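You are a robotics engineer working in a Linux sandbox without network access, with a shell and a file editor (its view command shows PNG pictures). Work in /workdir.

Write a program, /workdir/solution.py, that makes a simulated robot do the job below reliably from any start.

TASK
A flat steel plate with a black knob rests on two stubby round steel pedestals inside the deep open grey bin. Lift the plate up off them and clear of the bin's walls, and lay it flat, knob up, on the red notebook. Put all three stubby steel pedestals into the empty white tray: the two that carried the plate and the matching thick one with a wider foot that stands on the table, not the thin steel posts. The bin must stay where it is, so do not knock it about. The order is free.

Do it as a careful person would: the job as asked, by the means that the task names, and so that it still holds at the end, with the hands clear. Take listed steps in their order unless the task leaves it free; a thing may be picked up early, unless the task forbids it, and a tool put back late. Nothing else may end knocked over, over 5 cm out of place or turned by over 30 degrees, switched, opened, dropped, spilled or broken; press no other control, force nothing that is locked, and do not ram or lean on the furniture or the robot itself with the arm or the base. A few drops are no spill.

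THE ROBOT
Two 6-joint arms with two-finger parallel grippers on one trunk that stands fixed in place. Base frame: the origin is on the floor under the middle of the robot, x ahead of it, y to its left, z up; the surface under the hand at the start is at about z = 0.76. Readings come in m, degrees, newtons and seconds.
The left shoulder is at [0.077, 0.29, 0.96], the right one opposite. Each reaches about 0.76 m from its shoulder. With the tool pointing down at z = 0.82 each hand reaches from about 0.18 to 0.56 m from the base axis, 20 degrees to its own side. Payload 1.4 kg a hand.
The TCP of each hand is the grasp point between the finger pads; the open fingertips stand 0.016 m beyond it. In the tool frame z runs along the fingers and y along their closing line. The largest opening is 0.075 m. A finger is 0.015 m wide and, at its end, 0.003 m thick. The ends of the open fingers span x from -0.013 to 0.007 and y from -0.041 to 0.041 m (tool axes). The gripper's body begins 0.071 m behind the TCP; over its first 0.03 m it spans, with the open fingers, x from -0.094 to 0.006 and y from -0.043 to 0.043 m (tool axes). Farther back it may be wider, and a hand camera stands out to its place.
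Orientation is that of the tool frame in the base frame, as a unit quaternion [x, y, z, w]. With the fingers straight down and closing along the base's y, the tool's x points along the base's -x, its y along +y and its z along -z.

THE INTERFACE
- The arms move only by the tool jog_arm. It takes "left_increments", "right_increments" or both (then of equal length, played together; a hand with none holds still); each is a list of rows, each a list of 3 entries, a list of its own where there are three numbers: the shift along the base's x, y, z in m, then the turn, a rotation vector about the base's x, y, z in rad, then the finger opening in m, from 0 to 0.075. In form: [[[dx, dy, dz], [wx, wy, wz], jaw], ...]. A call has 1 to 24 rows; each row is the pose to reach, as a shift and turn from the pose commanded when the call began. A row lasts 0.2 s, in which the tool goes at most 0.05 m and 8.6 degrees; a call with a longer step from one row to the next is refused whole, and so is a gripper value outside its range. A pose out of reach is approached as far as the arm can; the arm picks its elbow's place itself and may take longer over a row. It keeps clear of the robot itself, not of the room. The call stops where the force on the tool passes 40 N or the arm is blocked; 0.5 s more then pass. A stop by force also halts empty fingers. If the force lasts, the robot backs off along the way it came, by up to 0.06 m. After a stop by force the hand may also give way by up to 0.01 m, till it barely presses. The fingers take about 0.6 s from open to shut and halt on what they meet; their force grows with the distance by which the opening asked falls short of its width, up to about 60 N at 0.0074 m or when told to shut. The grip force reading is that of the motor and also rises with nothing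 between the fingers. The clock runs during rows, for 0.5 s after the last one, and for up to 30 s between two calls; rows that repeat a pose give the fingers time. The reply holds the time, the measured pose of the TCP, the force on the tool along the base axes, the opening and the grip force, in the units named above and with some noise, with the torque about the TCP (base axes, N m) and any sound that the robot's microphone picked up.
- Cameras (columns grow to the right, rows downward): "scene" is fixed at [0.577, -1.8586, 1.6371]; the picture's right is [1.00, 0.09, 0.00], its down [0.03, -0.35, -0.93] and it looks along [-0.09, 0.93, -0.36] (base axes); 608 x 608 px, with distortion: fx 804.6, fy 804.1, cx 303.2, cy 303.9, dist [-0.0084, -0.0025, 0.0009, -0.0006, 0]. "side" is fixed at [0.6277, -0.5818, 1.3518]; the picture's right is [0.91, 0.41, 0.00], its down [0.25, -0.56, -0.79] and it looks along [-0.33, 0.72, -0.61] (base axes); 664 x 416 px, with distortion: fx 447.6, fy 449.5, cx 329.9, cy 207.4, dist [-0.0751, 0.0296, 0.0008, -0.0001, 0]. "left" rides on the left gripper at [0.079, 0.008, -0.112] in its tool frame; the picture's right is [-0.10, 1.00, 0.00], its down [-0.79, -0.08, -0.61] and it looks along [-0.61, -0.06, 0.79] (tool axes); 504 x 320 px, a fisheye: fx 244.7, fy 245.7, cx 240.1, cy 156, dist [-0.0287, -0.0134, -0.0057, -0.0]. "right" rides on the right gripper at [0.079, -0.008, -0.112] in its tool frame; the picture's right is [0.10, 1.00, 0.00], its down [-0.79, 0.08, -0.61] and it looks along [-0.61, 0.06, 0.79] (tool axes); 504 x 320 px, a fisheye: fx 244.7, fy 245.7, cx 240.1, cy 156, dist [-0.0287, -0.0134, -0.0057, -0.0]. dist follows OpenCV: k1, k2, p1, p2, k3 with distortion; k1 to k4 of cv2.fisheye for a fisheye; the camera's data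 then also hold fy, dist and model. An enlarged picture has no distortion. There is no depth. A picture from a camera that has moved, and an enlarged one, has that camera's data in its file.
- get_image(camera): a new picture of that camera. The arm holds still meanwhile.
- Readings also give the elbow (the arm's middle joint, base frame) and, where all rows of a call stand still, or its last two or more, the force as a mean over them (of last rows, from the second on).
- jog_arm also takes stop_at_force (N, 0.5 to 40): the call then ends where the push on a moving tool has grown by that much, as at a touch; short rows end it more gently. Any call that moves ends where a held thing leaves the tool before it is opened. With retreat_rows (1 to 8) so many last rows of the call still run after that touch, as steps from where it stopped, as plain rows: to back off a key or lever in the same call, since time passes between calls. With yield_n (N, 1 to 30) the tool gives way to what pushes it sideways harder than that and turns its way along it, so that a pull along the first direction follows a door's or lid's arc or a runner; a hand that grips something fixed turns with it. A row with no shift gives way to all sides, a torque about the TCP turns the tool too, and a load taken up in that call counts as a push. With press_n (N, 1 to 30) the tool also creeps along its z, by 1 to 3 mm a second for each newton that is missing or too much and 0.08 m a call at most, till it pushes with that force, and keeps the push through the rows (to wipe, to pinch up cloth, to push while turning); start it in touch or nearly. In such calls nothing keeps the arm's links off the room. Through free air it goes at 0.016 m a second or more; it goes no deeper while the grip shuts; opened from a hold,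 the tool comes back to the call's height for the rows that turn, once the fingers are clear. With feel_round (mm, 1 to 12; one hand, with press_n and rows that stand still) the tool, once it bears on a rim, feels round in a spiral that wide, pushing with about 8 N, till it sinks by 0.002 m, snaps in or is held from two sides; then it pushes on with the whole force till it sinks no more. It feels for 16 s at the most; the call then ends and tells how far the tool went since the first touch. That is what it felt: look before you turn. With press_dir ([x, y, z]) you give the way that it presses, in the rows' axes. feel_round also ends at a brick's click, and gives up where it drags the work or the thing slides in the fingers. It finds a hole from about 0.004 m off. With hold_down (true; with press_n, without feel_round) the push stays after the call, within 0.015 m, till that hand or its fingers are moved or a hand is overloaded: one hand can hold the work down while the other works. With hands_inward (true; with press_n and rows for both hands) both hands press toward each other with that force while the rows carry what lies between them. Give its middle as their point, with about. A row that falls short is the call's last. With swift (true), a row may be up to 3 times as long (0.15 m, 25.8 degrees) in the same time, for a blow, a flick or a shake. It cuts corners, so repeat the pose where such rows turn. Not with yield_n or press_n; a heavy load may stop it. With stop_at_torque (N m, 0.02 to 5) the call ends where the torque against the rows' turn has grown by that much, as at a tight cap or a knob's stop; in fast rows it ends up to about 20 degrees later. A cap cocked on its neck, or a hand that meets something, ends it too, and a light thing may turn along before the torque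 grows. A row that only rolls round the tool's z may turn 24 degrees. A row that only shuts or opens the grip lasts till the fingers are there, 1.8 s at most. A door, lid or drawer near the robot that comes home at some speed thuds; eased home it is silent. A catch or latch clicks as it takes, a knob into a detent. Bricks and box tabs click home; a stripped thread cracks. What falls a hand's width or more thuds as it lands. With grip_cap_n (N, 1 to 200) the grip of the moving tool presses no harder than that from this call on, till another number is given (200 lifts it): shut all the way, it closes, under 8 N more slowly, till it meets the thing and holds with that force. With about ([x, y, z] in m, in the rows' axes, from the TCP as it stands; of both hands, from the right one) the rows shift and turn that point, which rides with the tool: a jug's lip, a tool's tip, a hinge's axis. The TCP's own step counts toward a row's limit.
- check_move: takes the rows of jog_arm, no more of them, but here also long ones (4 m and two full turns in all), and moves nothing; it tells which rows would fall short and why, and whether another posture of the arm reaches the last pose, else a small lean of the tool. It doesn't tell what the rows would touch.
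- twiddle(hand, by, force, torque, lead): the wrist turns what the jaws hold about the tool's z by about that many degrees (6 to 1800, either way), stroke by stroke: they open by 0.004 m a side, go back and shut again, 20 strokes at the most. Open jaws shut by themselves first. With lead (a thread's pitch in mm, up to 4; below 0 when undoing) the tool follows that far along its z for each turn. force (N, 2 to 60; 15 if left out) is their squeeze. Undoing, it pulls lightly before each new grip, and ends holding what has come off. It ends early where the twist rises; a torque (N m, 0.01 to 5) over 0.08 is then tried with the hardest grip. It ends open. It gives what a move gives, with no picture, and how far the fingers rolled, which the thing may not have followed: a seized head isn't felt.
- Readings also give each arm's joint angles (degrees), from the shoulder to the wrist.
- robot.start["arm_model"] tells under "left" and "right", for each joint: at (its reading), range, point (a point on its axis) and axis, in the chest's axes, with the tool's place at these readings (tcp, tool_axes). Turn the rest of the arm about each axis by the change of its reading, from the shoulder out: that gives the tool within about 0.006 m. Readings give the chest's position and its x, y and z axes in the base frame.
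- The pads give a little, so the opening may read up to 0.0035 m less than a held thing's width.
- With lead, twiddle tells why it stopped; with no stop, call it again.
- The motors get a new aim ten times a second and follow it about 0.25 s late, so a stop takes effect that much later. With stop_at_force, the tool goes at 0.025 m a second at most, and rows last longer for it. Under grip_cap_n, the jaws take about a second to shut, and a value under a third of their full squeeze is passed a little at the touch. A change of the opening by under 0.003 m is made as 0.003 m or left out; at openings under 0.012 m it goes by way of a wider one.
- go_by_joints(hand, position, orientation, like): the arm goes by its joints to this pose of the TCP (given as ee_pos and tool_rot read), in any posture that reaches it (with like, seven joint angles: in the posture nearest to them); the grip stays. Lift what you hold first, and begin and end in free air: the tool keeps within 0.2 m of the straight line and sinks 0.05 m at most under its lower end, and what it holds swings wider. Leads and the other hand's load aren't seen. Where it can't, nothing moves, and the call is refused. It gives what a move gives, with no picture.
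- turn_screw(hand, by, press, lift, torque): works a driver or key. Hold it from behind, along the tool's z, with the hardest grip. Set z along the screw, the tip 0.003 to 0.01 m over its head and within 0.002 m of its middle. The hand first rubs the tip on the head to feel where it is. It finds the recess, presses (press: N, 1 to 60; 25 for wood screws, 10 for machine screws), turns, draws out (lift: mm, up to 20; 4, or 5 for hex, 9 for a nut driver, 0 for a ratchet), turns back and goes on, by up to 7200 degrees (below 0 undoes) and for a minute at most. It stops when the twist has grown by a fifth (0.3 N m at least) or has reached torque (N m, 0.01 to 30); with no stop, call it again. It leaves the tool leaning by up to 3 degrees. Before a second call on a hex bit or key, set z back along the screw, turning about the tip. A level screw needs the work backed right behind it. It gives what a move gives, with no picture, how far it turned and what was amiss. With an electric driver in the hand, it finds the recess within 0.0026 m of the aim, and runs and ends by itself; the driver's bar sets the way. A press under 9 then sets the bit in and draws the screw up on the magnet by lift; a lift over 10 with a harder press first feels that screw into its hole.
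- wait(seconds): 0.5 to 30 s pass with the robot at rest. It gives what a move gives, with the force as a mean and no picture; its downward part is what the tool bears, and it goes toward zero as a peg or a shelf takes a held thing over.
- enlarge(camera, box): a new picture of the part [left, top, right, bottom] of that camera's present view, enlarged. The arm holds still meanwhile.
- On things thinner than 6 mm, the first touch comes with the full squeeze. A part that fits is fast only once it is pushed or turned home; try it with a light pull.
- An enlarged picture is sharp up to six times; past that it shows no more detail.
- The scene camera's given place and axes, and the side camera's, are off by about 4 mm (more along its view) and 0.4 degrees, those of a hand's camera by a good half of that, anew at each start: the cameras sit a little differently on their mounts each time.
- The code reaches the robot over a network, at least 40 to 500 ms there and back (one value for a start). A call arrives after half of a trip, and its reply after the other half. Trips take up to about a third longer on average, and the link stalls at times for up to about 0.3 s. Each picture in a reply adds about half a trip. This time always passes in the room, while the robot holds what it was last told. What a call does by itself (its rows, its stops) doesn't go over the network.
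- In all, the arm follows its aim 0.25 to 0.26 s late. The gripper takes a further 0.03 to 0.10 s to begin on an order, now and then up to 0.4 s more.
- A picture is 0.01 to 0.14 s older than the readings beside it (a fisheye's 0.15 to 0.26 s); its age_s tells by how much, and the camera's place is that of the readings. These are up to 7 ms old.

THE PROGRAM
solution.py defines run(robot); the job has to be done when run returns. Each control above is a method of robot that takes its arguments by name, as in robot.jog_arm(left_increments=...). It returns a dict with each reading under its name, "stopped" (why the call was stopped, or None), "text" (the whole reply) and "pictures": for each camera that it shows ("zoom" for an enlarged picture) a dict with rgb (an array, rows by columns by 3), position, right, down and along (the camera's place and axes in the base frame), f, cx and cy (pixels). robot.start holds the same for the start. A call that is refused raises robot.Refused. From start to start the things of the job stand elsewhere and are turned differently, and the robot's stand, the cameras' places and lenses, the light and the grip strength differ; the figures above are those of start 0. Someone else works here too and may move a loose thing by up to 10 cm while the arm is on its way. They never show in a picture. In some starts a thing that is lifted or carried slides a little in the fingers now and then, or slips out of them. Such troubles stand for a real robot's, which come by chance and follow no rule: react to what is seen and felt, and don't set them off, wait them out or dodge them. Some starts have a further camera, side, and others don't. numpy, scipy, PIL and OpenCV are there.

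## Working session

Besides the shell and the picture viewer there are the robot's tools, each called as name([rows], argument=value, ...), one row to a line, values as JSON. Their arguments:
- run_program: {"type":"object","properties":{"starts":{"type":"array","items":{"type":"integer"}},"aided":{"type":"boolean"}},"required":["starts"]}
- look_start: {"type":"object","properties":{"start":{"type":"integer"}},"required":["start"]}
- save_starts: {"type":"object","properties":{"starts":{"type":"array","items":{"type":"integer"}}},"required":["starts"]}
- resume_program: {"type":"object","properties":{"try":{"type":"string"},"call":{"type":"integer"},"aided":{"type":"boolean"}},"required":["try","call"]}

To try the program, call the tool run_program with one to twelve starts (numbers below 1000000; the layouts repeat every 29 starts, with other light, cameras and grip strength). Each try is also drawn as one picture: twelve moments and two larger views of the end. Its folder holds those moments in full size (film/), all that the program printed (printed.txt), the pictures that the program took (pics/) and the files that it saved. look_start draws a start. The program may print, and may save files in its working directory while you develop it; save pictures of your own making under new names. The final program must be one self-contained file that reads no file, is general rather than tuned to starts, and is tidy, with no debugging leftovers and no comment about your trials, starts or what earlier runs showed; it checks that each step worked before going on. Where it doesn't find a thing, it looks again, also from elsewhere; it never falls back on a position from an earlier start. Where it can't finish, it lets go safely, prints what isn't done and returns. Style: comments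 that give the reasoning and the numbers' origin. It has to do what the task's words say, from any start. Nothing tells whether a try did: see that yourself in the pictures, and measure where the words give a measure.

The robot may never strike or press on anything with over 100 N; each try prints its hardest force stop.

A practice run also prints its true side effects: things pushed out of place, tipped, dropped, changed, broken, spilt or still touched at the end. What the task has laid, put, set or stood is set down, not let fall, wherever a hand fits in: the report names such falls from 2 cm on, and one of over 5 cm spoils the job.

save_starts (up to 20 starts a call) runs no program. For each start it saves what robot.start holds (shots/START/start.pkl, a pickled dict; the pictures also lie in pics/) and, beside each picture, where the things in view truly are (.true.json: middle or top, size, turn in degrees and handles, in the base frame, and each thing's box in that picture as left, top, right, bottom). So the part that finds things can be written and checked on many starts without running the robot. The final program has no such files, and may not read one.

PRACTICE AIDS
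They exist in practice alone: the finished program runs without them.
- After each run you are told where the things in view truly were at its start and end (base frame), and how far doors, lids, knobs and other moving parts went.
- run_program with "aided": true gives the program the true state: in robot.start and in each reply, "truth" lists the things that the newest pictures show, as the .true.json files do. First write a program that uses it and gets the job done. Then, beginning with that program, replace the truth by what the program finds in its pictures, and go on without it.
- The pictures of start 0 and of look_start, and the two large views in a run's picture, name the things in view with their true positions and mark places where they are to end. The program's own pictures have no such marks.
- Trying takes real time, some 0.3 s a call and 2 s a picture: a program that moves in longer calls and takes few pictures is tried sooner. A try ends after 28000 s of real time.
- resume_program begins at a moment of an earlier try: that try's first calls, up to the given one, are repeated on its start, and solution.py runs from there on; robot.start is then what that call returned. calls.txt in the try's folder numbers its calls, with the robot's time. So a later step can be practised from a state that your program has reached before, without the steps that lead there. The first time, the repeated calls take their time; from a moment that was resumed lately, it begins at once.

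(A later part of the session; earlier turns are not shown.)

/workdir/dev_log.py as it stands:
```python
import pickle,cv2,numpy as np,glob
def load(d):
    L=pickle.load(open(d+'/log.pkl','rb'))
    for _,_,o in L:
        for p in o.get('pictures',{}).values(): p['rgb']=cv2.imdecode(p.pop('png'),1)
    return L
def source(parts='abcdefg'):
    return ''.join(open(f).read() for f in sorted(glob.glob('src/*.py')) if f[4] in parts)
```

```bash
cd /workdir; cat src/e_plan.py src/f_job.py src/z_dev_log.py src/z_dev_run.py; cat dev_cmd.py dev_n.sh
```

```text
# ------------------------------------------------------------------------- planning
# A block is an upright obstacle: x, y, yaw, half length, half width, rounding, height of top.
def block(frame, middle, half, top, rounding=0.0):
    return (*(frame[:2] + turn(UP, frame[3])[:2, :2] @ middle), frame[3], *half, rounding, top)


def wall_blocks(frame, half, thick, top, front):
    x, y = half
    return [block(frame, (-x, 0), (thick, y), top), block(frame, (x, 0), (thick, y), top),
            block(frame, (0, y), (x, thick), top), block(frame, (0, -y), (x, thick), front)]


def bin_blocks(frame):
    """The walls, with the ledge inside the back one and the lips beside the low one."""
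    x, y = BIN_HALF
    return (wall_blocks(frame, BIN_HALF, 0.0025, BIN_RIM, BIN_LOW_WALL)
            + [block(frame, (0, y - 0.004), (x, 0.005), BIN_RIM)]
            + [block(frame, (side * (x - 0.005), -y), (0.007, 0.0025), BIN_RIM) for side in (-1, 1)])


def scene_blocks(scene, carried=None):
    """All that a hand must keep clear of, except the thing that it carries.

    Flat tops are entered 5 mm too low, since the finger ends work that close above them.
    """
    blocks = [(0.5, 0, 0, 1, 1, 0, TABLE - 0.005),
              (scene.far_edge() + 0.2, 0, 0, 0.2, 1, 0, TABLE + 0.2),      # as high as a bottle
              (0, 0, 0, 0.18, 0.5, 0, 0.91),                   # the beam that carries the arms
              block(scene.book, (0, 0), BOOK_HALF, BOOK_TOP - 0.005)]
    blocks += bin_blocks(scene.bin) + wall_blocks(scene.tray, TRAY_HALF, 0.002, TRAY_RIM, TRAY_RIM)
    for thing in scene.things():
        if thing is not carried:
            blocks += thing.blocks()
    return blocks


def crowding(blocks, points, radii=0.0):
    """Risk that a set of balls touches a block: 1 just before it, falling by e every 4 mm.

    That is about the error of a position here, from the pictures and friction together.
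    """
    x, y, z = np.moveaxis(points, -1, 0).astype(np.float32)
    radii, total = np.float32(radii), 0
    for bx, by, yaw, half_x, half_y, rounding, top in np.array(blocks, np.float32):
        u = np.maximum(abs((x - bx) * np.cos(yaw) + (y - by) * np.sin(yaw)) - half_x, 0)
        v = np.maximum(abs((y - by) * np.cos(yaw) - (x - bx) * np.sin(yaw)) - half_y, 0)
        side, above = np.maximum(np.sqrt(u * u + v * v) - rounding, 0), np.maximum(z - top, 0)
        gap = (np.sqrt(side * side + above * above) - radii).min(-1)
        total = total + np.exp(-gap / 0.004) + 2 * (gap <= 0)
    return total


def higher_than(height, blocks):
    """What is no higher than a load's underside is its support, not an obstacle."""
    return [b for b in blocks if b[6] > height + 0.002]


def strain(play):
    """Risk of a pose near the end of the reach, where a stretched arm follows badly."""
    return np.exp(np.minimum((0.002 - play) / 0.006, 5))


class Router:
    """Rates poses and finds ways for one hand, with or without a load, among blocks."""

    def __init__(self, arm, blocks, jaw, load=None):
        other_hand = (arm.parking[0] - 0.04, -arm.parking[1], 0, 0, 0, 0.13, 2.0)
        self.arm, self.blocks, self.hand, self.load = arm, [*blocks, other_hand], hand_shape(jaw), load

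    def hand_risk(self, poses):
        q, play = self.arm.solve(poses)
        total = strain(play)
        ok = total < 3                                         # the others need no closer look
        # Balls of 5 cm cover the two wrist motors and the lower forearm.
        grip, _, joints = self.arm.chain.forward(q[ok])
        forearm = np.linspace(joints[:, 3], joints[:, 2], 6, axis=1)[:, :3]
        links = np.concatenate([joints[:, 4:5], forearm], 1) + (poses[ok, :3] - grip)[:, None]
        points = np.concatenate([in_hand(poses[ok], self.hand[:, :3]), links], 1)
        total[ok] += crowding(self.blocks, points, np.r_[self.hand[:, 3], [0.05] * 4])
        return total

    def load_risk(self, poses, resting=None):
        """What is no higher than the load's underside in its resting pose is its support."""
        if self.load is None:
            return np.zeros(len(poses))
        support = 0 if resting is None else in_hand(resting, self.load)[:, 2].min()
        return crowding(higher_than(support, self.blocks), in_hand(poses, self.load))

    def escape(self, pose):
        """Poses up from one into free air, a centimetre apart, and their risks.

        Each step may shift and turn a little, to stay between the walls and within the
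        reach, which shrinks with height.  Only near the thing must the fingers go straight.
        """
        moves = np.array([(x, y, 0.01, *turns, 0) for turns in [(0, 0), *circle(0.05, 4)]
                          for x, y in [(0, 0), *circle(0.003, 8), *circle(0.007, 8)]])
        detour = 5 * np.hypot(moves[:, 0], moves[:, 1]) + abs(moves[:, 3:5]) @ (0.3, 0.6)
        along_pads = np.r_[0.01 * np.tan(pose[5]) * np.array([np.sin(pose[3]), -np.cos(pose[3])]), moves[0, 2:]]
        touching = self.load_risk(pose[None], pose)            # a wall that it lies against
        poses, risks = [pose], [0.0]
        while poses[-1][2] < FREE_AIR:
            straight = len(poses) < (3 if self.load is None else 2)
            choice = poses[-1] + (along_pads[None] if straight else moves)
            hand, load = self.hand_risk(choice), self.load_risk(choice, pose)
            best = np.argmin(hand + load + detour[:len(choice)])
            poses.append(choice[best])
            risks.append(hand[best] + max(load[best] - touching[0], 0))
        return np.array(poses), np.maximum.accumulate(risks)

    def route(self, start, goal):
        """The risk of the best way, and its three legs: up, across and down."""
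        (up, up_risk), (down, down_risk) = self.escape(start), self.escape(goal)
        best = (np.inf,)
        for height in np.arange(max(start[2], goal[2]) + 0.03, FREE_AIR + 0.1, 0.01)[:20]:
            i, j = (min(np.searchsorted(leg[:, 2], height), len(leg) - 1) for leg in (up, down))
            across = densify(np.array([up[i], down[j]]), 0.008, 0.06)
            # On the move the hand may sag by a centimetre; twice that is a little safer.
            level, sagged, low = ((self.hand_risk(way) + self.load_risk(way)).max()
                                  for way in (across, raised(across, -0.012), raised(across, -0.025)))
            risk = max(up_risk[i], down_risk[j], level, sagged)
            cost = risk + 0.1 * min(low, 1) + 0.5 * height
            if cost < best[0]:
                best = (cost, risk, (up[:i + 1], across, down[j::-1]))
        return best[1:]


class Carry(NamedTuple):
    cost: float = np.inf                # risk, awkwardness and dislike of the result together
    risk: float = np.inf
    arm: Arm = None
    thing: Thing = None
    pick: np.ndarray = None
    place: np.ndarray = None
    load: np.ndarray = None             # the thing's hull in tool axes


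def plan_carry(arm, scene, thing, spots, dislike):
    """The best way for this arm to carry a thing to one of the spots (x, y, z of a support).

    `dislike(frame)` is the cost of leaving it in that frame.  The tilt changes from the pick
    to the place by as much as the thing leans, so that it comes down level.
    """
    tilts, headings = np.radians(np.arange(-24, 50, 4)), np.radians(np.arange(-120, 121, 5))
    rest, hull = scene_blocks(scene, thing), thing.hull()
    taking, leaving = Router(arm, rest, JAW_OPEN), Router(arm, rest, JAW_LOOSE)

    def hand_costs(poses, router):
        flat = poses.reshape(-1, 6)
        grip = flat[0, :3]
        # It must be possible to lift there as well: over the rim, if it is in the bin.
        lift = BIN_RIM + 0.02 - grip[2] - hull[:, 2].min() if scene.in_bin(grip) else 0.03
        risk = router.hand_risk(flat) + 0.2 * np.tanh(strain(arm.solve(raised(flat, lift))[1]))
        outward = np.arctan2(*(grip - arm.chain.points[0])[1::-1])
        comfort = 0.2 * flat[:, 4] ** 2 + 0.02 * (flat[:, 3] - outward) ** 2 + 0.6 * abs(flat[:, 5])
        return (risk + comfort).reshape(poses.shape[:-1])

    picks = grid(*thing.grip()[:, None], headings, tilts, spread(0.42, 0.14)).reshape(len(headings), len(tilts), -1, 6)
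    picks[..., 2] += 0.006 * abs(picks[..., 5])                # a roll lowers one finger
    axis, up = (vector @ tool_axes(picks) for vector in (thing.axis(), thing.up()))
    # The tilt at which it would hang level.  Outside these bounds the hand meets the plate.
    slants = np.arctan2(-up[..., 0], -up[..., 2])
    # The closing line should be square to the thing's axis; the fingers put a little right.
    pick_costs = np.where((slants < -0.44) | (slants > 1.15), np.inf,
                          hand_costs(picks, taking) + (axis[..., 1] / thing.SKEW) ** 2)
    best_roll = (*np.indices(pick_costs.shape[:2]), pick_costs.argmin(2))
    picks, slants, pick_costs = picks[best_roll], slants[best_roll], pick_costs[best_roll]
    if pick_costs.min() > 3:
        return Carry()
    # A plate that leans a lot may be brought down on one edge, to tip flat from there.
    miss = np.maximum(abs(tilts - slants[..., None]) - 0.036, 0)
    lean_costs = (miss / (0.02 + 0.6 * thing.lean())) ** 2
    grips = spots - hull[:, 2].min() * UP
    places = np.array([grid(*grip[:, None], headings, tilts, [0]).reshape(picks.shape) for grip in grips])
    place_costs = np.array([hand_costs(poses, leaving) for poses in places])
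    turns = np.r_[headings[0] - headings[:0:-1], headings - headings[0]]
    hulls = hull @ turn(UP, turns).swapaxes(1, 2)
    load_costs = np.array([crowding(higher_than(spot[2], rest), grip + hulls)
                           + [dislike(np.r_[spot, thing.frame[3] + angle, 0, 0]) for angle in turns]
                           for spot, grip in zip(spots, grips)])
    index = np.arange(len(headings))
    load_costs = load_costs[:, index - index[:, None] + index[-1]]
    options = []
    for t, u in np.ndindex(len(tilts), len(tilts)):
        # Axes of the table: spot, heading at the pick, heading at the place.
        costs = (pick_costs[:, t] + lean_costs[:, t, u])[:, None] + place_costs[:, None, :, u] + load_costs
        s, a, b = np.unravel_index(costs.argmin(), costs.shape)
        options.append((costs.min(), picks[a, t], slants[a, t], places[s, b, u], spots[s]))
    best = Carry()
    for cost, pick, slant, place, spot in sorted(options, key=lambda option: option[0])[:6 + int(30 * thing.lean())]:
        if cost < min(best.cost, 3):
            load = hull @ tool_axes(np.r_[pick[:4], slant, 0])
            place = raised(place, spot[2] - in_hand(place, load)[:, 2].min())
            loaded = Router(arm, rest, 2 * POST_R, load)
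            risk = max(loaded.route(pick, place)[0], taking.hand_risk(pick[None])[0],
                       leaving.hand_risk(place[None])[0], loaded.load_risk(place[None], place)[0])
            if cost + risk < best.cost:
                best = Carry(cost + risk, risk, arm, thing, pick, place, load)
    return best


# -------------------------------------------------------------------------- the job
def viewpoint(arm, target, heading):
    """A pose in free air, facing about that way, from which the hand's camera sees a target."""
    poses = grid([0], [0], [FREE_AIR], heading + spread(1.0, 0.1), spread(0.35, 0.035) + 0.35, [0])
    headings, tilts = poses[:, 3:5].T
    camera = apply(tool_axes(poses), arm.mount)
    # The fingers leave the picture free from 2 to 33 degrees ahead of their own direction.
    ahead = (FREE_AIR + camera[:, 2] - target[2]) * np.tan(tilts + 0.36)
    poses[:, :2] = target[:2] - camera[:, :2] - ahead[:, None] * np.c_[np.cos(headings), np.sin(headings)]
    cost = (abs(headings - heading) + tilts + strain(arm.solve(poses)[1] - 0.01)
            + 50 * np.maximum(0.28 - poses[:, 0], 0))          # nearer is the robot's own beam
    return poses[cost.argmin()]


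class Job:
    def __init__(self, robot):
        self.robot = robot
        self.left, self.right = Arm(robot, "left"), Arm(robot, "right")
        self.scene = Scene()
        self.last = None                    # the arm that worked last, once both are calibrated
        self.stray = None                   # where a thing was left, if not in an expected place

    # ---- looking
    def tour(self, arm, swing):
        """Pictures of one arm's side of the bench; it ends out of the other arm's way."""
        scene = self.scene
        tray, bin_, book = (np.r_[usual if frame is None else frame[:2], TRAY_RIM] for frame, usual in (
            (scene.tray, (0.5, 0.05)), (scene.bin, (0.5, -0.15)), (scene.book, (0.47, 0.28))))
        tray = tray - (0.03, 0, 0)                             # with the bench in front of it
        if arm is self.right:
            targets = [(tray, 0.15), (bin_ + (0, 0.02, 0.03), 0.7), (bin_ + (0, -0.02, 0.03), 1.45)]
        else:
            targets = [(tray, -0.3), (tray, -1.2), (book, -0.3)]
        if self.stray is not None and arm is self.last:
            targets = [(self.stray, heading) for heading in (-0.5, 0.5)] + targets
        views = []
        arm.jaw = JAW_WIDE
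        for target, heading in targets:
            arm.fly(viewpoint(arm, target, heading + swing))
            seen = arm.look(None if target is book else target)
            views += seen if len(seen[0].holes) else []
        arm.fly(arm.parking)
        return views

    def prepare(self, swing):
        """Calibrate both arms and bring them into one frame; gives their pictures."""
        for arm in (self.left, self.right):
            arm.fly(raised(arm.pose(), max(arm.parking[2] - arm.pose()[2], 0)), arm.parking)
        views = {}
        for arm in (self.right, self.left):
            views[arm] = [view for view in arm.look() if len(view.holes)] + self.tour(arm, swing)
            if len(arm.sightings) < 3:
                raise Trouble(f"the {arm.side} camera doesn't show the bench well enough")
            arm.fit_mount(views[arm])
            arm.count_cells()
        self.left.renumber(grid_offset(views[self.right], views[self.left]))
        self.last = self.right
        return views[self.right] + views[self.left]

    def survey(self, swing):
        other = self.left if self.last is self.right else self.right
        return self.tour(self.last, swing) + self.tour(other, swing)

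    # ---- deciding
    def plate_is_done(self):
        """Level, at the notebook's height, and with nearly all of it on the notebook."""
        plate = self.scene.plate
        return (plate.lean() == 0 and abs(plate.frame[2] - BOOK_TOP) < 0.006
                and inside(self.scene.book, (0.02, 0.025), plate.frame))

    def undone(self):
        missing = 3 - sum(map(self.scene.in_tray, self.scene.pedestals))
        return (([] if self.plate_is_done() else ["the plate is not on the notebook"])
                + ([f"{missing} of the pedestals are not in the tray"] if missing else []))

    def errands(self):
        """What could be carried next, best first, as (thing, spots, dislike)."""
        scene, plate = self.scene, self.scene.plate

        def spots(frame, xs, ys, z):
            return to_world(frame, grid(xs, ys, [z - TABLE]))

        if not self.plate_is_done():
            yield (plate, spots(scene.book, [0], [0], BOOK_TOP),
                   lambda frame: 3 * wrap(frame[3] - scene.book[3], np.pi) ** 2)
            # Neither arm may reach both the plate and the notebook.  The empty tray, between
            # them, is the one free place large enough to change hands.
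            if plate.lean() < 0.2 and np.linalg.norm(plate.frame[:2] - scene.tray[:2]) > 0.05:
                shifts = spread(0.03, 0.015)
                yield plate, spots(scene.tray, shifts, shifts, TRAY_RIM), self.wobble
            # A leaning plate is first laid flat on the bench, to be gripped anew.
            if plate.lean() > 0 or scene.in_bin(plate.frame):
                yield (plate, self.bare_spots(plate.frame, 2),
                       lambda frame: 8 * (1 - self.bareness(to_world(frame, Plate.BASE))))
            return
        # The back of the bin allows the least tilt, so the least reach: it has first choice.
        waiting = sorted((p for p in scene.pedestals if not scene.in_tray(p)),
                         key=lambda p: -to_frame(scene.bin, p.frame)[1] if scene.in_bin(p.frame) else 1)
        for pedestal in waiting:
            # Three rows 44 mm apart leave room for the fingers between any two pedestals.
            yield (pedestal, spots(scene.tray, spread(0.044, 0.022), spread(0.02, 0.01), TRAY_FLOOR),
                   lambda frame: 15 * abs(wrap(to_frame(scene.tray, frame)[0], 0.044)))
        # A grip that fits the bin may not reach the tray: then it is changed on the bench.
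        for pedestal in waiting:
            if np.linalg.norm(pedestal.frame[:2] - scene.tray[:2]) > 0.17 or scene.in_bin(pedestal.frame):
                yield pedestal, self.bare_spots(scene.tray - (0.08, 0, 0, 0, 0, 0), 1), lambda _: 0.2

    def wobble(self, frame):
        """Cost of resting the plate on the tray's rim, from how well its middle is supported."""
        rim = to_world(self.scene.tray, TRAY_SHAPE[:, :3])
        under = rim[inside(frame, np.subtract(PLATE_HALF, 0.006), rim), :2]    # 6 mm for errors
        if len(under) < 3:
            return 9
        margin = cv2.pointPolygonTest(cv2.convexHull(under.astype(np.float32)), tuple(frame[:2]), True)
        return np.exp(min((0.012 - margin) / 0.008, 3))

    def bareness(self, points):
        """The share of some points that lie where the bench's holes have been seen."""
        return np.mean([tuple(cell) in self.scene.bare for cell in np.round(points[:, :2] / PITCH).astype(int)])

    def bare_spots(self, near, cells):
        """The nearest places on the bench with so many bare cells to every side."""
        around = PITCH * grid(spread(cells, 1), spread(cells, 1))
        places = PITCH * np.array(sorted(self.scene.bare))
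        places = places[[self.bareness(place + around) > 0.95 for place in places]]
        places = places[np.linalg.norm(places - near[:2], axis=1).argsort()[:24]]
        return np.c_[places, np.full(len(places), TABLE)]

    def choose(self, daring):
        """The first errand that is easy for an arm, or else the least costly one."""
        best = Carry()
        for thing, spots, dislike in self.errands():
            plans = [plan_carry(arm, self.scene, thing, spots, dislike) for arm in (self.left, self.right) if len(spots)]
            print("   choice", thing.NAME, [(round(float(c[0]), 2), round(float(c[1]), 2)) for c in plans])  # DEV
            best = min([best] + [plan for plan in plans if plan.risk < daring], key=lambda plan: plan.cost)
            if best.cost < 0.7 and best.risk < 0.25:           # over 5.5 mm of room everywhere
                break
        if best.arm is None:
            raise Trouble("there is no safe way to go on")
        return best

    # ---- carrying
    def pick_up(self, arm, thing, pick):
        """Go to a thing, look at it once more and grip it.  Gives the pose of the grip."""
        _, (up, across, down) = Router(arm, scene_blocks(self.scene), JAW_OPEN).route(arm.pose(), pick)
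        # The last look is from 6 cm above, or from higher up if the bin's wall is in the way.
        top = (thing.grip() + 0.006 * UP)[None, None]
        shown = [k for k in range(len(down) - 6) if Finder([], self.scene.bin).sight(arm.view_from(down[k]), top)[1] > 0]
        hover = max(shown, default=0)
        arm.jaw = JAW_OPEN
        arm.fly(*up[1:], *across)
        if shown:
            arm.follow(down[:hover + 1], rest=2)
            finder = Finder(arm.look(), self.scene.bin)
            shifts = grid(spread(0.008, 0.001), spread(0.008, 0.001), [0], [0], [0], [0])
            scores = finder.score(thing.SHAPE, thing.frame + shifts)
            print("   hover", len(down) - 1 - hover, round(float(scores.max()), 2), (1e3 * shifts[scores.argmax()][:2]).round(1))  # DEV
            if scores.max() < 0.15:
                raise Trouble(f"the {thing.NAME} is no longer there")
            down = down + shifts[scores.argmax()]
        arm.follow(down[hover:-3], 0.01)
        arm.settle(down[-4])                                   # the last pose above the thing
        arm.follow(down[-4:], 0.01)
        arm.settle(down[-1])
        arm.set_jaw(0)
        print("   grip", arm.width(), arm.reply[arm.side + "_grasp_force"], (1e3 * (arm.pose() - down[-1])).round(1))  # DEV
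        if not thing.WIDTHS[0] < arm.width() < thing.WIDTHS[1]:
            raise Trouble(f"the fingers missed the {thing.NAME}")
        return down[-1]

    def lower(self, arm, place, reach):
        """Go down from 24 mm above a pose till the hand stops following; gives its height there.

        The force reading is mostly friction, but the soft arm simply stays behind its
        command.  Well above the expected height, a short stall may be mere backlash.
        """
        step, heights = 0.004, []
        arm.settle(raised(place, 0.024), 0.002)
        for level in np.arange(0.02, -reach, -step):
            arm.play([arm.solve(raised(place, level))[0] + arm.bias], rest=0)
            heights.append(arm.pose()[2] - place[2])
            print(f"     down {level * 1e3:.0f}", (1e3 * (arm.pose() - place)).round(1), arm.reply[arm.side + "_ft_force"])  # DEV
            steps = 2 if abs(heights[-1]) < 0.006 else 6
            if len(heights) > steps and heights[-1 - steps] - heights[-1] < 0.2 * steps * step:
                break
        # Take back the push, or the hand would spring down as the fingers open.
        arm.play([arm.solve(raised(place, level + (steps - 0.5) * step))[0] + arm.bias], rest=0)
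        return heights[-1]

    def deliver(self, arm, router, start, place):
        _, (up, across, down) = router.route(start, place)
        arm.creep(up)
        arm.settle(up[-1], 0.005)
        arm.follow(across)
        print("   across", arm.width(), (1e3 * (arm.pose() - across[-1])).round(1))  # DEV
        arm.creep(down[:-3])
        if self.lower(arm, place, 0.06) > 0.019:               # more than a grip can slide
            raise Trouble("something is in the way of the load")
        arm.set_jaw(JAW_LOOSE)
        print("     open", (1e3 * (arm.pose() - place)).round(1), arm.reply[arm.side + "_ft_force"], arm.width())  # DEV

    def carry(self, plan):
        arm, thing, scene = plan.arm, plan.thing, self.scene
        print(f"{arm.robot.now:.0f}s CARRY", arm.side, type(thing).__name__, (plan.pick * [1, 1, 1, 57.3, 57.3, 57.3]).round(3), (plan.place * [1, 1, 1, 57.3, 57.3, 57.3]).round(3), round(float(plan.risk), 2))  # DEV
        self.last = arm
        pick = self.pick_up(arm, thing, plan.pick)
        router = Router(arm, scene_blocks(scene, thing), 2 * POST_R, plan.load)
        try:
            self.deliver(arm, router, pick, plan.place)
        except Trouble as trouble:
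            if not arm.holds():
                raise
            print("Putting it back, as", trouble)
            self.deliver(arm, router, arm.pose(), pick)
        finally:
            # Set down or lost, it is now somewhere below the hand.
            thing.frame[:2] = arm.pose()[:2]
            expected = any(np.linalg.norm(thing.frame[:2] - frame[:2]) < 0.1 for frame in (scene.bin, scene.tray, scene.book))
            self.stray = None if expected else np.r_[thing.frame[:2], TRAY_RIM]

    def withdraw(self, arm):
        """Let go, on whatever lies below if something is still held, and rise into free air."""
        if arm.holds():
            self.lower(arm, raised(arm.pose(), -0.024), arm.pose()[2] - TABLE)
        if arm.jaw < JAW_LOOSE:
            arm.set_jaw(JAW_LOOSE)
        if arm.pose()[2] < FREE_AIR - 0.015:
            arm.bias = arm.command - arm.joints()              # start from just where it is
            way = Router(arm, scene_blocks(self.scene), arm.jaw).escape(arm.pose())[0]
            narrow = len(way) if self.scene.in_bin(way[0]) else 5
            arm.creep(way[:narrow])
            if len(way) > narrow:
                arm.follow(way[narrow - 1:])

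    def run(self):
        """Look, do the next thing, and look again, till the pictures show the job done."""
        undone, failures = ["nothing has been moved"], 0
        for _ in range(25):                                    # five times what it takes if all goes well
            # After a failure it looks from other sides, and accepts less room round the hand.
            swing, daring = (0, 0.25, -0.25, 0.5, -0.5, 0)[failures], min(0.6 + 0.15 * failures, 0.95)
            try:
                if self.last is None:
                    views = self.prepare(swing)
                else:
                    self.withdraw(self.last)
                    views = self.survey(swing)
                self.scene.update(views)
                undone = self.undone()
                if not undone:
                    print("Done: the plate lies on the notebook and three pedestals are in the tray.")
                    return
                self.carry(self.choose(daring))
                failures = 0
            except (Trouble, self.robot.Refused) as trouble:
                print(f"{self.robot.now:.0f}s", end=" ")  # DEV
                print(f"Trouble: {trouble}.")
                failures += 1
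                if failures > 5:
                    break
        try:
            if self.last is not None:
                self.withdraw(self.last)
        except (Trouble, self.robot.Refused) as trouble:
            undone.append(f"the hand could not be taken clear, as {trouble}")
        print("Not done, as last seen:", "; ".join(undone) + ".")


# ---- development only
import pickle, time
class Logged:
    def __init__(self, robot):
        self._r = robot; self.start = robot.start; self.Refused = robot.Refused
        self.log = [("start", {}, robot.start)]; self.now = 0
    def __getattr__(self, name):
        f = getattr(self._r, name)
        def call(**kw):
            o = f(**kw); self.log.append((name, kw, o)); self.now = o.get("time_s", self.now); return o
        return call
    def save(self):
        for _, _, o in self.log:
            o.pop("text", None)
            for p in o.get("pictures", {}).values():
                p["png"] = cv2.imencode(".png", p.pop("rgb"))[1]
        pickle.dump(self.log, open("log.pkl", "wb"))

def run(robot):
    np.set_printoptions(suppress=True, linewidth=200)
    robot = Logged(robot)
    import builtins
    notes = open("notes.txt", "w")
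    def say(*a, **k):
        builtins.print(*a, file=notes, flush=True, **k)
        if not str(a[0]).startswith((" ", "offset")) and "CARRY" not in str(a[0]):
            builtins.print(*a, **k)
    run.__globals__["print"] = say
    try:
        Job(robot).run()
    finally:
        robot.save()
import sys
from dev_log import *
exec(source('abc'))
np.set_printoptions(precision=3,suppress=True,linewidth=220)
L=load(sys.argv[1]);side=sys.argv[2];a,b=map(int,sys.argv[3:5])
ch=Chain(L[0][2],side)
p=np.array(L[0][2][side+'_ee_pos']);R=Rot.from_quat(L[0][2][side+'_tool_rot']).as_matrix()
for i,(n,k,o) in enumerate(L):
    if side+'_increments' in k:
        rows=k[side+'_increments']
        if a<=i<=b and len(sys.argv)>5:
            for r in rows: A=from_rotvec(r[1])@R;print('     ',p+r[0],np.degrees(ch.inverse(p+r[0]+A@GRIP,A)[0]).round(1))
        r=rows[-1];p=p+r[0];R=from_rotvec(r[1])@R
        M=Rot.from_quat(o[side+'_tool_rot']).as_matrix()
        if a<=i<=b: print(i,p,'err',(1e3*(o[side+'_ee_pos']-p)).round(),(1e3*rotvec(M@R.T)).round(),np.degrees(ch.inverse(p+R@GRIP,R)[0]).round(1),np.delete(o[side+'_joint angles'],2))
        if o['stopped']: p,R=np.array(o[side+'_ee_pos']),M
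#!/bin/sh
# short digest of runs' notes
for d in "$@"; do echo "== $d"; grep -E "CARRY|Trouble|Putting|hover|grip|open|Done|Not done" $d/notes.txt | sed 's/  */ /g; s/\.00[0-9]//g' | cut -c1-150; done
```

```bash
cd /workdir; export OMP_NUM_THREADS=1 OPENBLAS_NUM_THREADS=1; python3 dev_cmd.py runs/011_start9 right 0 400 | awk '{print}' | sed 's/  */ /g' | cut -c1-90 | awk 'NR%5==1' | head -70; ./dev_n.sh runs/011_start9
```

```text
2 [ 0.257 -0.453 1.002] err [-1. 1. -2.] [-2. 7. -2.] [-47.4 -6.4 105.4 79.6 61.4 -87.1] [
24 [ 0.452 -0.203 0.979] err [-0. -1. -0.] [ 6. -4. -6.] [ 16.4 27.4 69.6 77.9 81.3 -76. ]
30 [ 0.448 -0.205 0.824] err [2. 2. 5.] [ 5. -6. 0.] [ 16.2 33.2 96.9 45.5 81.4 -76.4] [ 1
35 [ 0.452 -0.2 0.921] err [ -2. -1. -11.] [-9. 29. 7.] [ 16.8 25.9 85.1 62. 81.4 -75.6] [
40 [ 0.451 -0.202 0.972] err [ 1. -0. 1.] [2. 3. 0.] [ 16.6 26.5 72.7 75.2 81.5 -75.9] [ 1
45 [0.446 0.015 0.894] err [-1. 1. 2.] [-0. -1. -1.] [38.7 50.3 51.3 64.5 97.2 35.3] [38.8
50 [0.443 0.014 0.821] err [1. 2. 3.] [ 1. -5. 2.] [37.6 58.1 53.3 59.8 93.5 34.6] [37.7 5
55 [0.443 0.014 0.801] err [2. 1. 6.] [ 5. -11. 2.] [37.6 59.1 56. 56.1 93.5 34.7] [37.6 5
60 [0.443 0.014 0.819] err [-0. -0. -2.] [-3. -2. 2.] [37.6 58.3 53.5 59.5 93.5 34.6] [37.
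69 [ 0.44 -0.238 0.973] err [ 1. 2. -4.] [-0. 10. 1.] [ 15.1 25.8 74.2 77.3 89. -70.6] [ 1
131 [ 0.267 -0.474 1.004] err [-1. 1. -3.] [ 0. 15. -4.] [-49. -4.3 103.4 77.3 61. -91.3] 
137 [ 0.449 -0.199 0.823] err [1. 1. 3.] [ 5. -3. -3.] [ 17.2 33.5 96.6 44.9 81.7 -75.2] [
142 [ 0.451 -0.199 0.795] err [-1. 1. 2.] [2. 3. 3.] [ 17.1 36.8 98.4 39.7 81.8 -75.1] [ 1
147 [ 0.456 -0.196 0.889] err [ -5. -1. -11.] [-12. 29. 6.] [ 17.2 28.4 89. 55.7 81.5 -74.
152 [ 0.448 -0.003 0.981] err [-2. -2. -2.] [-4. 15. 5.] [38. 39.7 51.2 66.5 96.8 19.6] [3
157 [ 0.45 -0.003 0.869] err [-0. 0. 1.] [ 2. -1. -1.] [36.3 54. 50.2 65. 91.7 18.8] [36.3
162 [ 0.447 -0.003 0.812] err [-0. -1. 2.] [ 4. -2. -6.] [36.5 55.8 59.8 53.9 92. 18.8] [3
167 [ 0.447 -0.003 0.792] err [-0. 0. 7.] [ 3. -0. -4.] [36.5 57.2 61.9 50.5 92. 18.8] [36
172 [ 0.451 -0.001 0.845] err [-2. -2. -9.] [-9. 15. -1.] [36.5 53.9 56. 58.4 92.1 18.8] [
183 [ 0.267 -0.474 1.004] err [ 1. -0. -2.] [ 1. 14. 0.] [-49. -4.4 103.4 77.3 61. -91.4] 
198 [ 0.455 -0.248 0.931] err [-1. -1. -8.] [-2. 20. -1.] [ 10.1 23.7 86.2 63.9 81.4 -82.2
205 [ 0.427 -0.195 0.973] err [ 1. 0. -5.] [-2. 6. -6.] [ 19.1 28.4 70. 77.1 87.9 -37.9] [
281 [ 0.44 -0.239 0.973] err [ 1. 2. -3.] [ 1. 11. 2.] [ 15. 25.6 74.4 77.1 89.1 -70.6] [ 
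289 [ 0.431 -0.262 0.819] err [-14. -23. 3.] [ 64. -38. -147.] [ 12.6 44.8 81.8 69.1 90.1 
294 [ 0.425 -0.265 0.792] err [-12. -21. 3.] [ 61. -39. -140.] [ 12.8 46.3 86.2 63.6 91. -
299 [ 0.435 -0.257 0.839] err [-15. -24. -8.] [ 58. -18. -137.] [ 13.5 43.7 78.9 72.9 90.5
304 [ 0.42 -0.258 0.945] err [-10. -23. -6.] [ 69. -24. -146.] [ 14.3 34.7 69.5 90.8 91.5 
309 [0.243 0.079 0.948] err [-15. -25. -6.] [ 85. -14. -106.] [ 69.1 30.8 72.6 63.5 99.4 -
314 [0.243 0.079 0.928] err [-15. -25. -1.] [ 97. -18. -105.] [ 69.1 31.1 76.8 59.1 99.4 -
319 [0.243 0.08 0.908] err [-14. -25. 3.] [ 107. -23. -108.] [ 69.2 31.7 80.4 54.8 99.4 -1
324 [0.243 0.08 0.887] err [-14. -24. 3.] [ 106. -23. -106.] [ 69.2 32.6 83.6 50.6 99.4 -1
329 [0.243 0.08 0.867] err [-14. -23. 2.] [ 106. -23. -106.] [ 69.2 33.9 86.5 46.6 99.4 -1
334 [0.243 0.081 0.846] err [-15. -23. 2.] [ 106. -23. -106.] [ 69.3 35.4 88.9 42.6 99.4 -
339 [0.243 0.081 0.826] err [-14. -24. 3.] [ 108. -22. -106.] [ 69.3 37.2 91. 38.7 99.4 -1
344 [0.243 0.081 0.805] err [-14. -24. 3.] [ 108. -22. -107.] [ 69.3 39.2 92.7 35. 99.4 -1
349 [0.242 0.081 0.784] err [-14. -23. 3.] [ 106. -23. -108.] [ 69.3 41.5 94.1 31.3 99.4 -
354 [0.242 0.081 0.763] err [-14. -23. 3.] [ 108. -22. -107.] [ 69.4 44. 95.2 27.8 99.4 -1
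359 [0.242 0.081 0.743] err [-14. -24. 3.] [ 106. -23. -109.] [ 69.4 46.7 95.8 24.4 99.4 -
364 [0.216 0.036 1.011] err [ 8. 17. -228.] [ 345. -156. 9.] [ 69.9 41.3 42.5 100.6 99.3 -
369 [ 0.149 -0.093 1.156] err [ 75. 147. -371.] [ 449. -158. 37.] [ 74.2 27.6 28.5 135. 10
374 [ 0.088 -0.302 1.258] err [ 136. 356. -473.] [ 604. -133. 72.] [ 80.1 10.2 17.9 173. 1
== runs/011_start9
36s CARRY right Plate [ 0.436 -0.192 0.826 90 8 0. ] [0.44 0.018 0.8 0. 8 0. ] 0.04
 hover 6 0.58 [ 2. -2.]
 grip 0.023 60.2 [ 0.4 -0.1 -0.3 1.1 -0.8 0.9]
 open [0.4 0.3 2.4 3.6 3.8 1.7] [-1.0, -1.3, 1.6] 0.04
136s CARRY left Plate [ 0.439 0.02 0.801 10 8 0. ] [ 0.369 0.29 0.795 10 8 0. ] 0.03
 hover 6 0.42 [-2. -1.]
 grip 0.0227 59.1 [-0.1 -0.5 -0.4 -1.4 -1.3 1.3]
 open [ 2.6 0.8 -2. 0.5 17. -2.4] [-0.7, 0.3, 2.5] 0.0397
216s CARRY right Pedestal [ 0.437 -0.187 0.793 90 8 0. ] [ 0.44 0 0.792 15 8 0. ] 0.03
 hover 6 0.5 [1. 0.]
 grip 0.024 59.3 [ 0.5 -1.1 0.6 2.7 -1.7 1.4]
 open [1.7 1.3 1.4 3.1 9.1 3.2] [2.1, -0.1, 0.3] 0.04
309s CARRY right Pedestal [ 0.437 -0.237 0.793 90 8 0. ] [0.396 0 0.792 0. 8 0. ] 0.08
 hover 6 0.07 [-8. 1.]
329s Trouble: the pedestal is no longer there.
363s CARRY left Pedestal [ 0.305 -0.096 0.789 -120 0. 0. ] [0.396 0 0.792 0. 0. 0. ] 0.08
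 hover 6 0.43 [ 0. -1.]
 grip 0.024 59.9 [ -1. 2.1 -2.4 -4.4 -6.4 -10.4]
 open [ 3.8 -3.2 -2.8 -3.2 12.1 -14. ] [0.0, -0.6, 1.2] 0.04
471s CARRY right Pedestal [ 0.401 -0.273 0.795 90 0. 16.044] [ 0.325 0.075 0.788 70 0. 0. ] 0.33
 hover 6 0.37 [ 1. -1.]
 grip 0.0243 60.0 [ 0.9 -0.6 0.6 0.5 -2.4 -0.8]
Putting it back, as the right arm is held back
525s Trouble: the right arm is held back.
572s Trouble: the right arm is held back.
574s Trouble: the right arm is held back.
576s Trouble: the right arm is held back.
578s Trouble: the right arm is held back.
580s Trouble: the right arm is held back.
Not done, as last seen: 1 of the pedestals are not in the tray; the hand could not be taken clear, as the right arm is held back.
```

```bash
cd /workdir; export OMP_NUM_THREADS=1 OPENBLAS_NUM_THREADS=1; python3 dev_cmd.py runs/011_start9 right 281 312 | sed 's/  */ /g' | cut -c1-170; python3 dev_cmd.py runs/011_start9 right 284 286 rows | sed 's/  */ /g' | cut -c1-170 | head -70; python3 -c "
from dev_log import *
L=load('runs/011_start9');print(L[0][2]['arm_model']['right']['range'])"
```

```text
281 [ 0.44 -0.239 0.973] err [ 1. 2. -3.] [ 1. 11. 2.] [ 15. 25.6 74.4 77.1 89.1 -70.6] [ 15.1 26.5 73.7 77.5 88.9 -70.5]
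284 [ 0.267 -0.474 1.003] err [-2. -2. -2.] [-2. 8. -3.] [-49.1 -4.3 103.4 77.4 61. -91.4] [-49.4 -4. 103.5 77.4 61.3 -91.6]
285 [ 0.378 -0.278 0.975] err [-13. -23. 2.] [ 71. -34. -148.] [ 12.8 21.4 81.9 90. 91.7 -91.1] [ 6.8 16.6 86.6 87.4 87.5 -89.4]
286 [ 0.426 -0.28 0.855] err [-10. -22. 7.] [ 55. -45. -131.] [ 8.6 38.2 83.4 71.4 86.8 -84.1] [ 3.6 32.8 89.6 67.5 83.5 -82.2]
288 [ 0.424 -0.281 0.825] err [-10. -22. 7.] [ 63. -47. -135.] [ 8.6 40.4 86.8 65.9 87. -84.3] [ 3.5 35.1 93. 61.9 83.2 -82.4]
289 [ 0.431 -0.262 0.819] err [-14. -23. 3.] [ 64. -38. -147.] [ 12.6 44.8 81.8 69.1 90.1 -85.9] [ 7.6 39.1 89.8 63.8 86.1 -83.4]
290 [ 0.436 -0.258 0.822] err [-14. -24. 3.] [ 62. -34. -147.] [ 13.5 45.8 79.5 70.6 90.8 -86.5] [ 8.5 40.1 87.6 65.5 86.9 -84. ]
291 [ 0.438 -0.257 0.823] err [-13. -23. 3.] [ 62. -36. -150.] [ 13.5 46. 78.9 70.9 90.9 -86.8] [ 8.5 40.4 86.8 65.9 86.9 -84. ]
292 [ 0.428 -0.263 0.792] err [-11. -21. 6.] [ 63. -41. -143.] [ 13.1 46.6 85.4 63.8 91. -87.2] [ 8.3 41.2 92.3 59.2 87.1 -84.6]
293 [ 0.425 -0.265 0.79 ] err [-12. -21. 4.] [ 62. -40. -141.] [ 12.9 46.4 86.3 63.4 91. -87.3] [ 8.1 41.2 93.4 58.6 87.2 -84.8]
294 [ 0.425 -0.265 0.792] err [-12. -21. 3.] [ 61. -39. -140.] [ 12.8 46.3 86.2 63.6 91. -87.2] [ 8.1 41.2 93.4 58.6 87.2 -84.8]
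295 [ 0.425 -0.265 0.793] err [-12. -21. 2.] [ 60. -36. -138.] [ 12.9 46.1 86.1 63.7 90.9 -87.1] [ 8.1 41.2 93.4 58.7 87.2 -84.8]
296 [ 0.425 -0.264 0.794] err [-13. -21. 1.] [ 60. -33. -136.] [ 12.9 45.9 86.2 63.7 90.9 -87. ] [ 8.1 41.2 93.4 58.8 87.2 -84.8]
297 [ 0.425 -0.264 0.794] err [-11. -22. 2.] [ 58. -37. -137.] [ 12.9 45.9 86.2 63.7 90.9 -87. ] [ 8.1 41.1 93.1 58.9 87.4 -84.8]
298 [ 0.433 -0.259 0.814] err [-14. -24. -4.] [ 56. -29. -134.] [ 13.4 45.6 81.7 68.6 90.7 -86.5] [ 8.6 41. 89.8 62.7 87.3 -84.4]
299 [ 0.435 -0.257 0.839] err [-15. -24. -8.] [ 58. -18. -137.] [ 13.5 43.7 78.9 72.9 90.5 -86.3] [ 8.5 39.6 87.1 67.1 86.9 -84.3]
300 [ 0.436 -0.257 0.863] err [-14. -24. -8.] [ 59. -11. -134.] [ 13.5 41.8 76.4 76.8 90.7 -86.3] [ 8.6 37.9 84.1 71.6 86.9 -84.3]
301 [ 0.436 -0.257 0.884] err [-13. -23. -8.] [ 62. -14. -132.] [ 13.5 40.2 74.1 80.2 90.8 -86.2] [ 8.6 36.2 81.9 75. 86.9 -84.3]
302 [ 0.436 -0.257 0.904] err [-13. -23. -9.] [ 64. -17. -136.] [ 13.6 39.5 70.9 84.2 90.8 -86. ] [ 8.6 35.3 79. 78.7 86.9 -84.1]
303 [ 0.432 -0.258 0.925] err [-13. -23. -8.] [ 61. -19. -138.] [ 13.6 38.3 68. 88.4 91. -86.1] [ 8.6 33.6 76.7 82.7 87. -84. ]
304 [ 0.42 -0.258 0.945] err [-10. -23. -6.] [ 69. -24. -146.] [ 14.3 34.7 69.5 90.8 91.5 -88.4] [ 8.9 30.4 76.2 86. 87.3 -86.3]
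305 [ 0.418 -0.257 0.942] err [-12. -23. -6.] [ 64. -19. -144.] [ 14.6 34.3 70.9 90.1 91.7 -88.4] [ 9.4 29.9 78. 85.4 87.7 -86.3]
306 [0.311 0.09 0.942] err [-16. -25. -1.] [ 84. -26. -111.] [ 59.4 48.9 42.9 78.9 90.8 -20.2] [ 58.9 33.2 69.8 62.9 90.8 -14.1]
307 [0.275 0.085 0.963] err [-14. -26. -11.] [ 67. -10. -109.] [ 64.2 37.9 57.5 72.6 95. -16.2] [ 63.9 26.4 78. 60.4 95.3 -10.2]
308 [0.243 0.078 0.952] err [-14. -25. -6.] [ 84. -16. -106.] [ 69.1 30.8 71.7 64.4 99.4 -12.3] [ 69.3 20.5 88.2 54.4 100.2 -5.9]
309 [0.243 0.079 0.948] err [-15. -25. -6.] [ 85. -14. -106.] [ 69.1 30.8 72.6 63.5 99.4 -12.3] [ 69.4 20.6 89.1 53.5 100.2 -5.8]
310 [0.243 0.079 0.944] err [-14. -25. -5.] [ 89. -15. -107.] [ 69.1 30.8 73.5 62.6 99.4 -12.3] [ 69.4 20.5 89.8 52.7 100.2 -5.8]
311 [0.243 0.079 0.94 ] err [-14. -25. -4.] [ 88. -17. -107.] [ 69.1 30.8 74.3 61.7 99.4 -12.3] [ 69.4 20.5 90.6 51.8 100.2 -5.8]
312 [0.243 0.079 0.936] err [-15. -25. -4.] [ 91. -18. -106.] [ 69.1 30.9 75.2 60.8 99.4 -12.2] [ 69.4 20.5 91.3 50.9 100.2 -5.8]
 [ 0.425 -0.26 0.974] [ 11. 20.8 80.6 75.2 86.3 -70.3]
 [ 0.408 -0.284 0.977] [ 6.4 15.5 86.6 73.4 83.7 -70.5]
 [ 0.391 -0.308 0.981] [ 1.4 10.7 91.6 72.1 81.1 -71.1]
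 [ 0.374 -0.331 0.984] [ -4.3 6.3 95.8 71.4 78.4 -72.3]
 [ 0.356 -0.355 0.988] [-10.6 2.5 99.2 71.3 75.6 -74.1]
 [ 0.339 -0.379 0.991] [-17.5 -0.6 101.7 71.6 72.8 -76.5]
 [ 0.321 -0.403 0.994] [-24.9 -2.9 103.4 72.5 69.8 -79.6]
 [ 0.304 -0.427 0.997] [-32.8 -4.4 104.2 73.8 66.8 -83.2]
 [ 0.285 -0.451 1. ] [-40.9 -4.8 104.2 75.4 63.9 -87.2]
 [ 0.267 -0.474 1.003] [-49.1 -4.3 103.4 77.4 61. -91.4]
 [ 0.267 -0.474 1.003] [-49.1 -4.3 103.4 77.4 61. -91.4]
 [ 0.267 -0.474 1.003] [-49.1 -4.3 103.4 77.4 61. -91.4]
284 [ 0.267 -0.474 1.003] err [-2. -2. -2.] [-2. 8. -3.] [-49.1 -4.3 103.4 77.4 61. -91.4] [-49.4 -4. 103.5 77.4 61.3 -91.6]
 [ 0.275 -0.461 1. ] [-44.2 -3.3 102.8 78.3 63.7 -91.1]
 [ 0.284 -0.446 0.998] [-39. -2.2 102. 79.2 66. -90.7]
 [ 0.293 -0.431 0.996] [-33.8 -1. 101. 80.1 68.3 -90.1]
 [ 0.302 -0.416 0.994] [-28.6 0.5 99.9 80.9 70.6 -89.6]
 [ 0.311 -0.401 0.992] [-23.4 2.1 98.6 81.8 72.8 -89.2]
 [ 0.32 -0.386 0.99 ] [-18.3 4. 97.1 82.6 75.1 -88.9]
 [ 0.328 -0.37 0.988] [-13.3 6.1 95.4 83.6 77.3 -88.7]
 [ 0.337 -0.355 0.985] [ -8.5 8.4 93.5 84.5 79.6 -88.7]
 [ 0.345 -0.339 0.983] [ -3.8 10.8 91.4 85.6 81.9 -88.8]
 [ 0.354 -0.324 0.981] [ 0.6 13.3 89.2 86.6 84.2 -89.1]
 [ 0.362 -0.309 0.979] [ 4.9 16. 86.9 87.7 86.6 -89.6]
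 [ 0.37 -0.293 0.977] [ 8.9 18.7 84.4 88.9 89.1 -90.3]
 [ 0.378 -0.278 0.975] [ 12.8 21.4 81.9 90. 91.7 -91.1]
 [ 0.378 -0.278 0.975] [ 12.8 21.4 81.9 90. 91.7 -91.1]
 [ 0.378 -0.278 0.975] [ 12.8 21.4 81.9 90. 91.7 -91.1]
285 [ 0.378 -0.278 0.975] err [-13. -23. 2.] [ 71. -34. -148.] [ 12.8 21.4 81.9 90. 91.7 -91.1] [ 6.8 16.6 86.6 87.4 87.5 -89.4]
 [ 0.389 -0.278 0.959] [ 11.8 24.8 80.6 87.9 90.7 -87.7]
 [ 0.4 -0.279 0.943] [ 9.9 27.7 79.5 85.9 87.9 -87.9]
 [ 0.411 -0.28 0.928] [ 9. 31.2 77.8 84. 86.9 -84.4]
 [ 0.421 -0.28 0.912] [ 8.7 34.3 76.5 82.1 86.8 -84.1]
 [ 0.426 -0.28 0.894] [ 8.6 36. 77.8 79.1 86.8 -84.1]
 [ 0.426 -0.28 0.874] [ 8.6 37. 80.8 75.2 86.8 -84.1]
 [ 0.426 -0.28 0.855] [ 8.6 38.2 83.4 71.4 86.8 -84.1]
 [ 0.426 -0.28 0.855] [ 8.6 38.2 83.4 71.4 86.8 -84.1]
 [ 0.426 -0.28 0.855] [ 8.6 38.2 83.4 71.4 86.8 -84.1]
286 [ 0.426 -0.28 0.855] err [-10. -22. 7.] [ 55. -45. -131.] [ 8.6 38.2 83.4 71.4 86.8 -84.1] [ 3.6 32.8 89.6 67.5 83.5 -82.2]
[[-148.0, 173.0], [-88.0, 118.0], [0.0, 0.0], [2.0, 175.0], [-88.0, 88.0], [2.0, 178.0], [-118.0, 118.0]]
```

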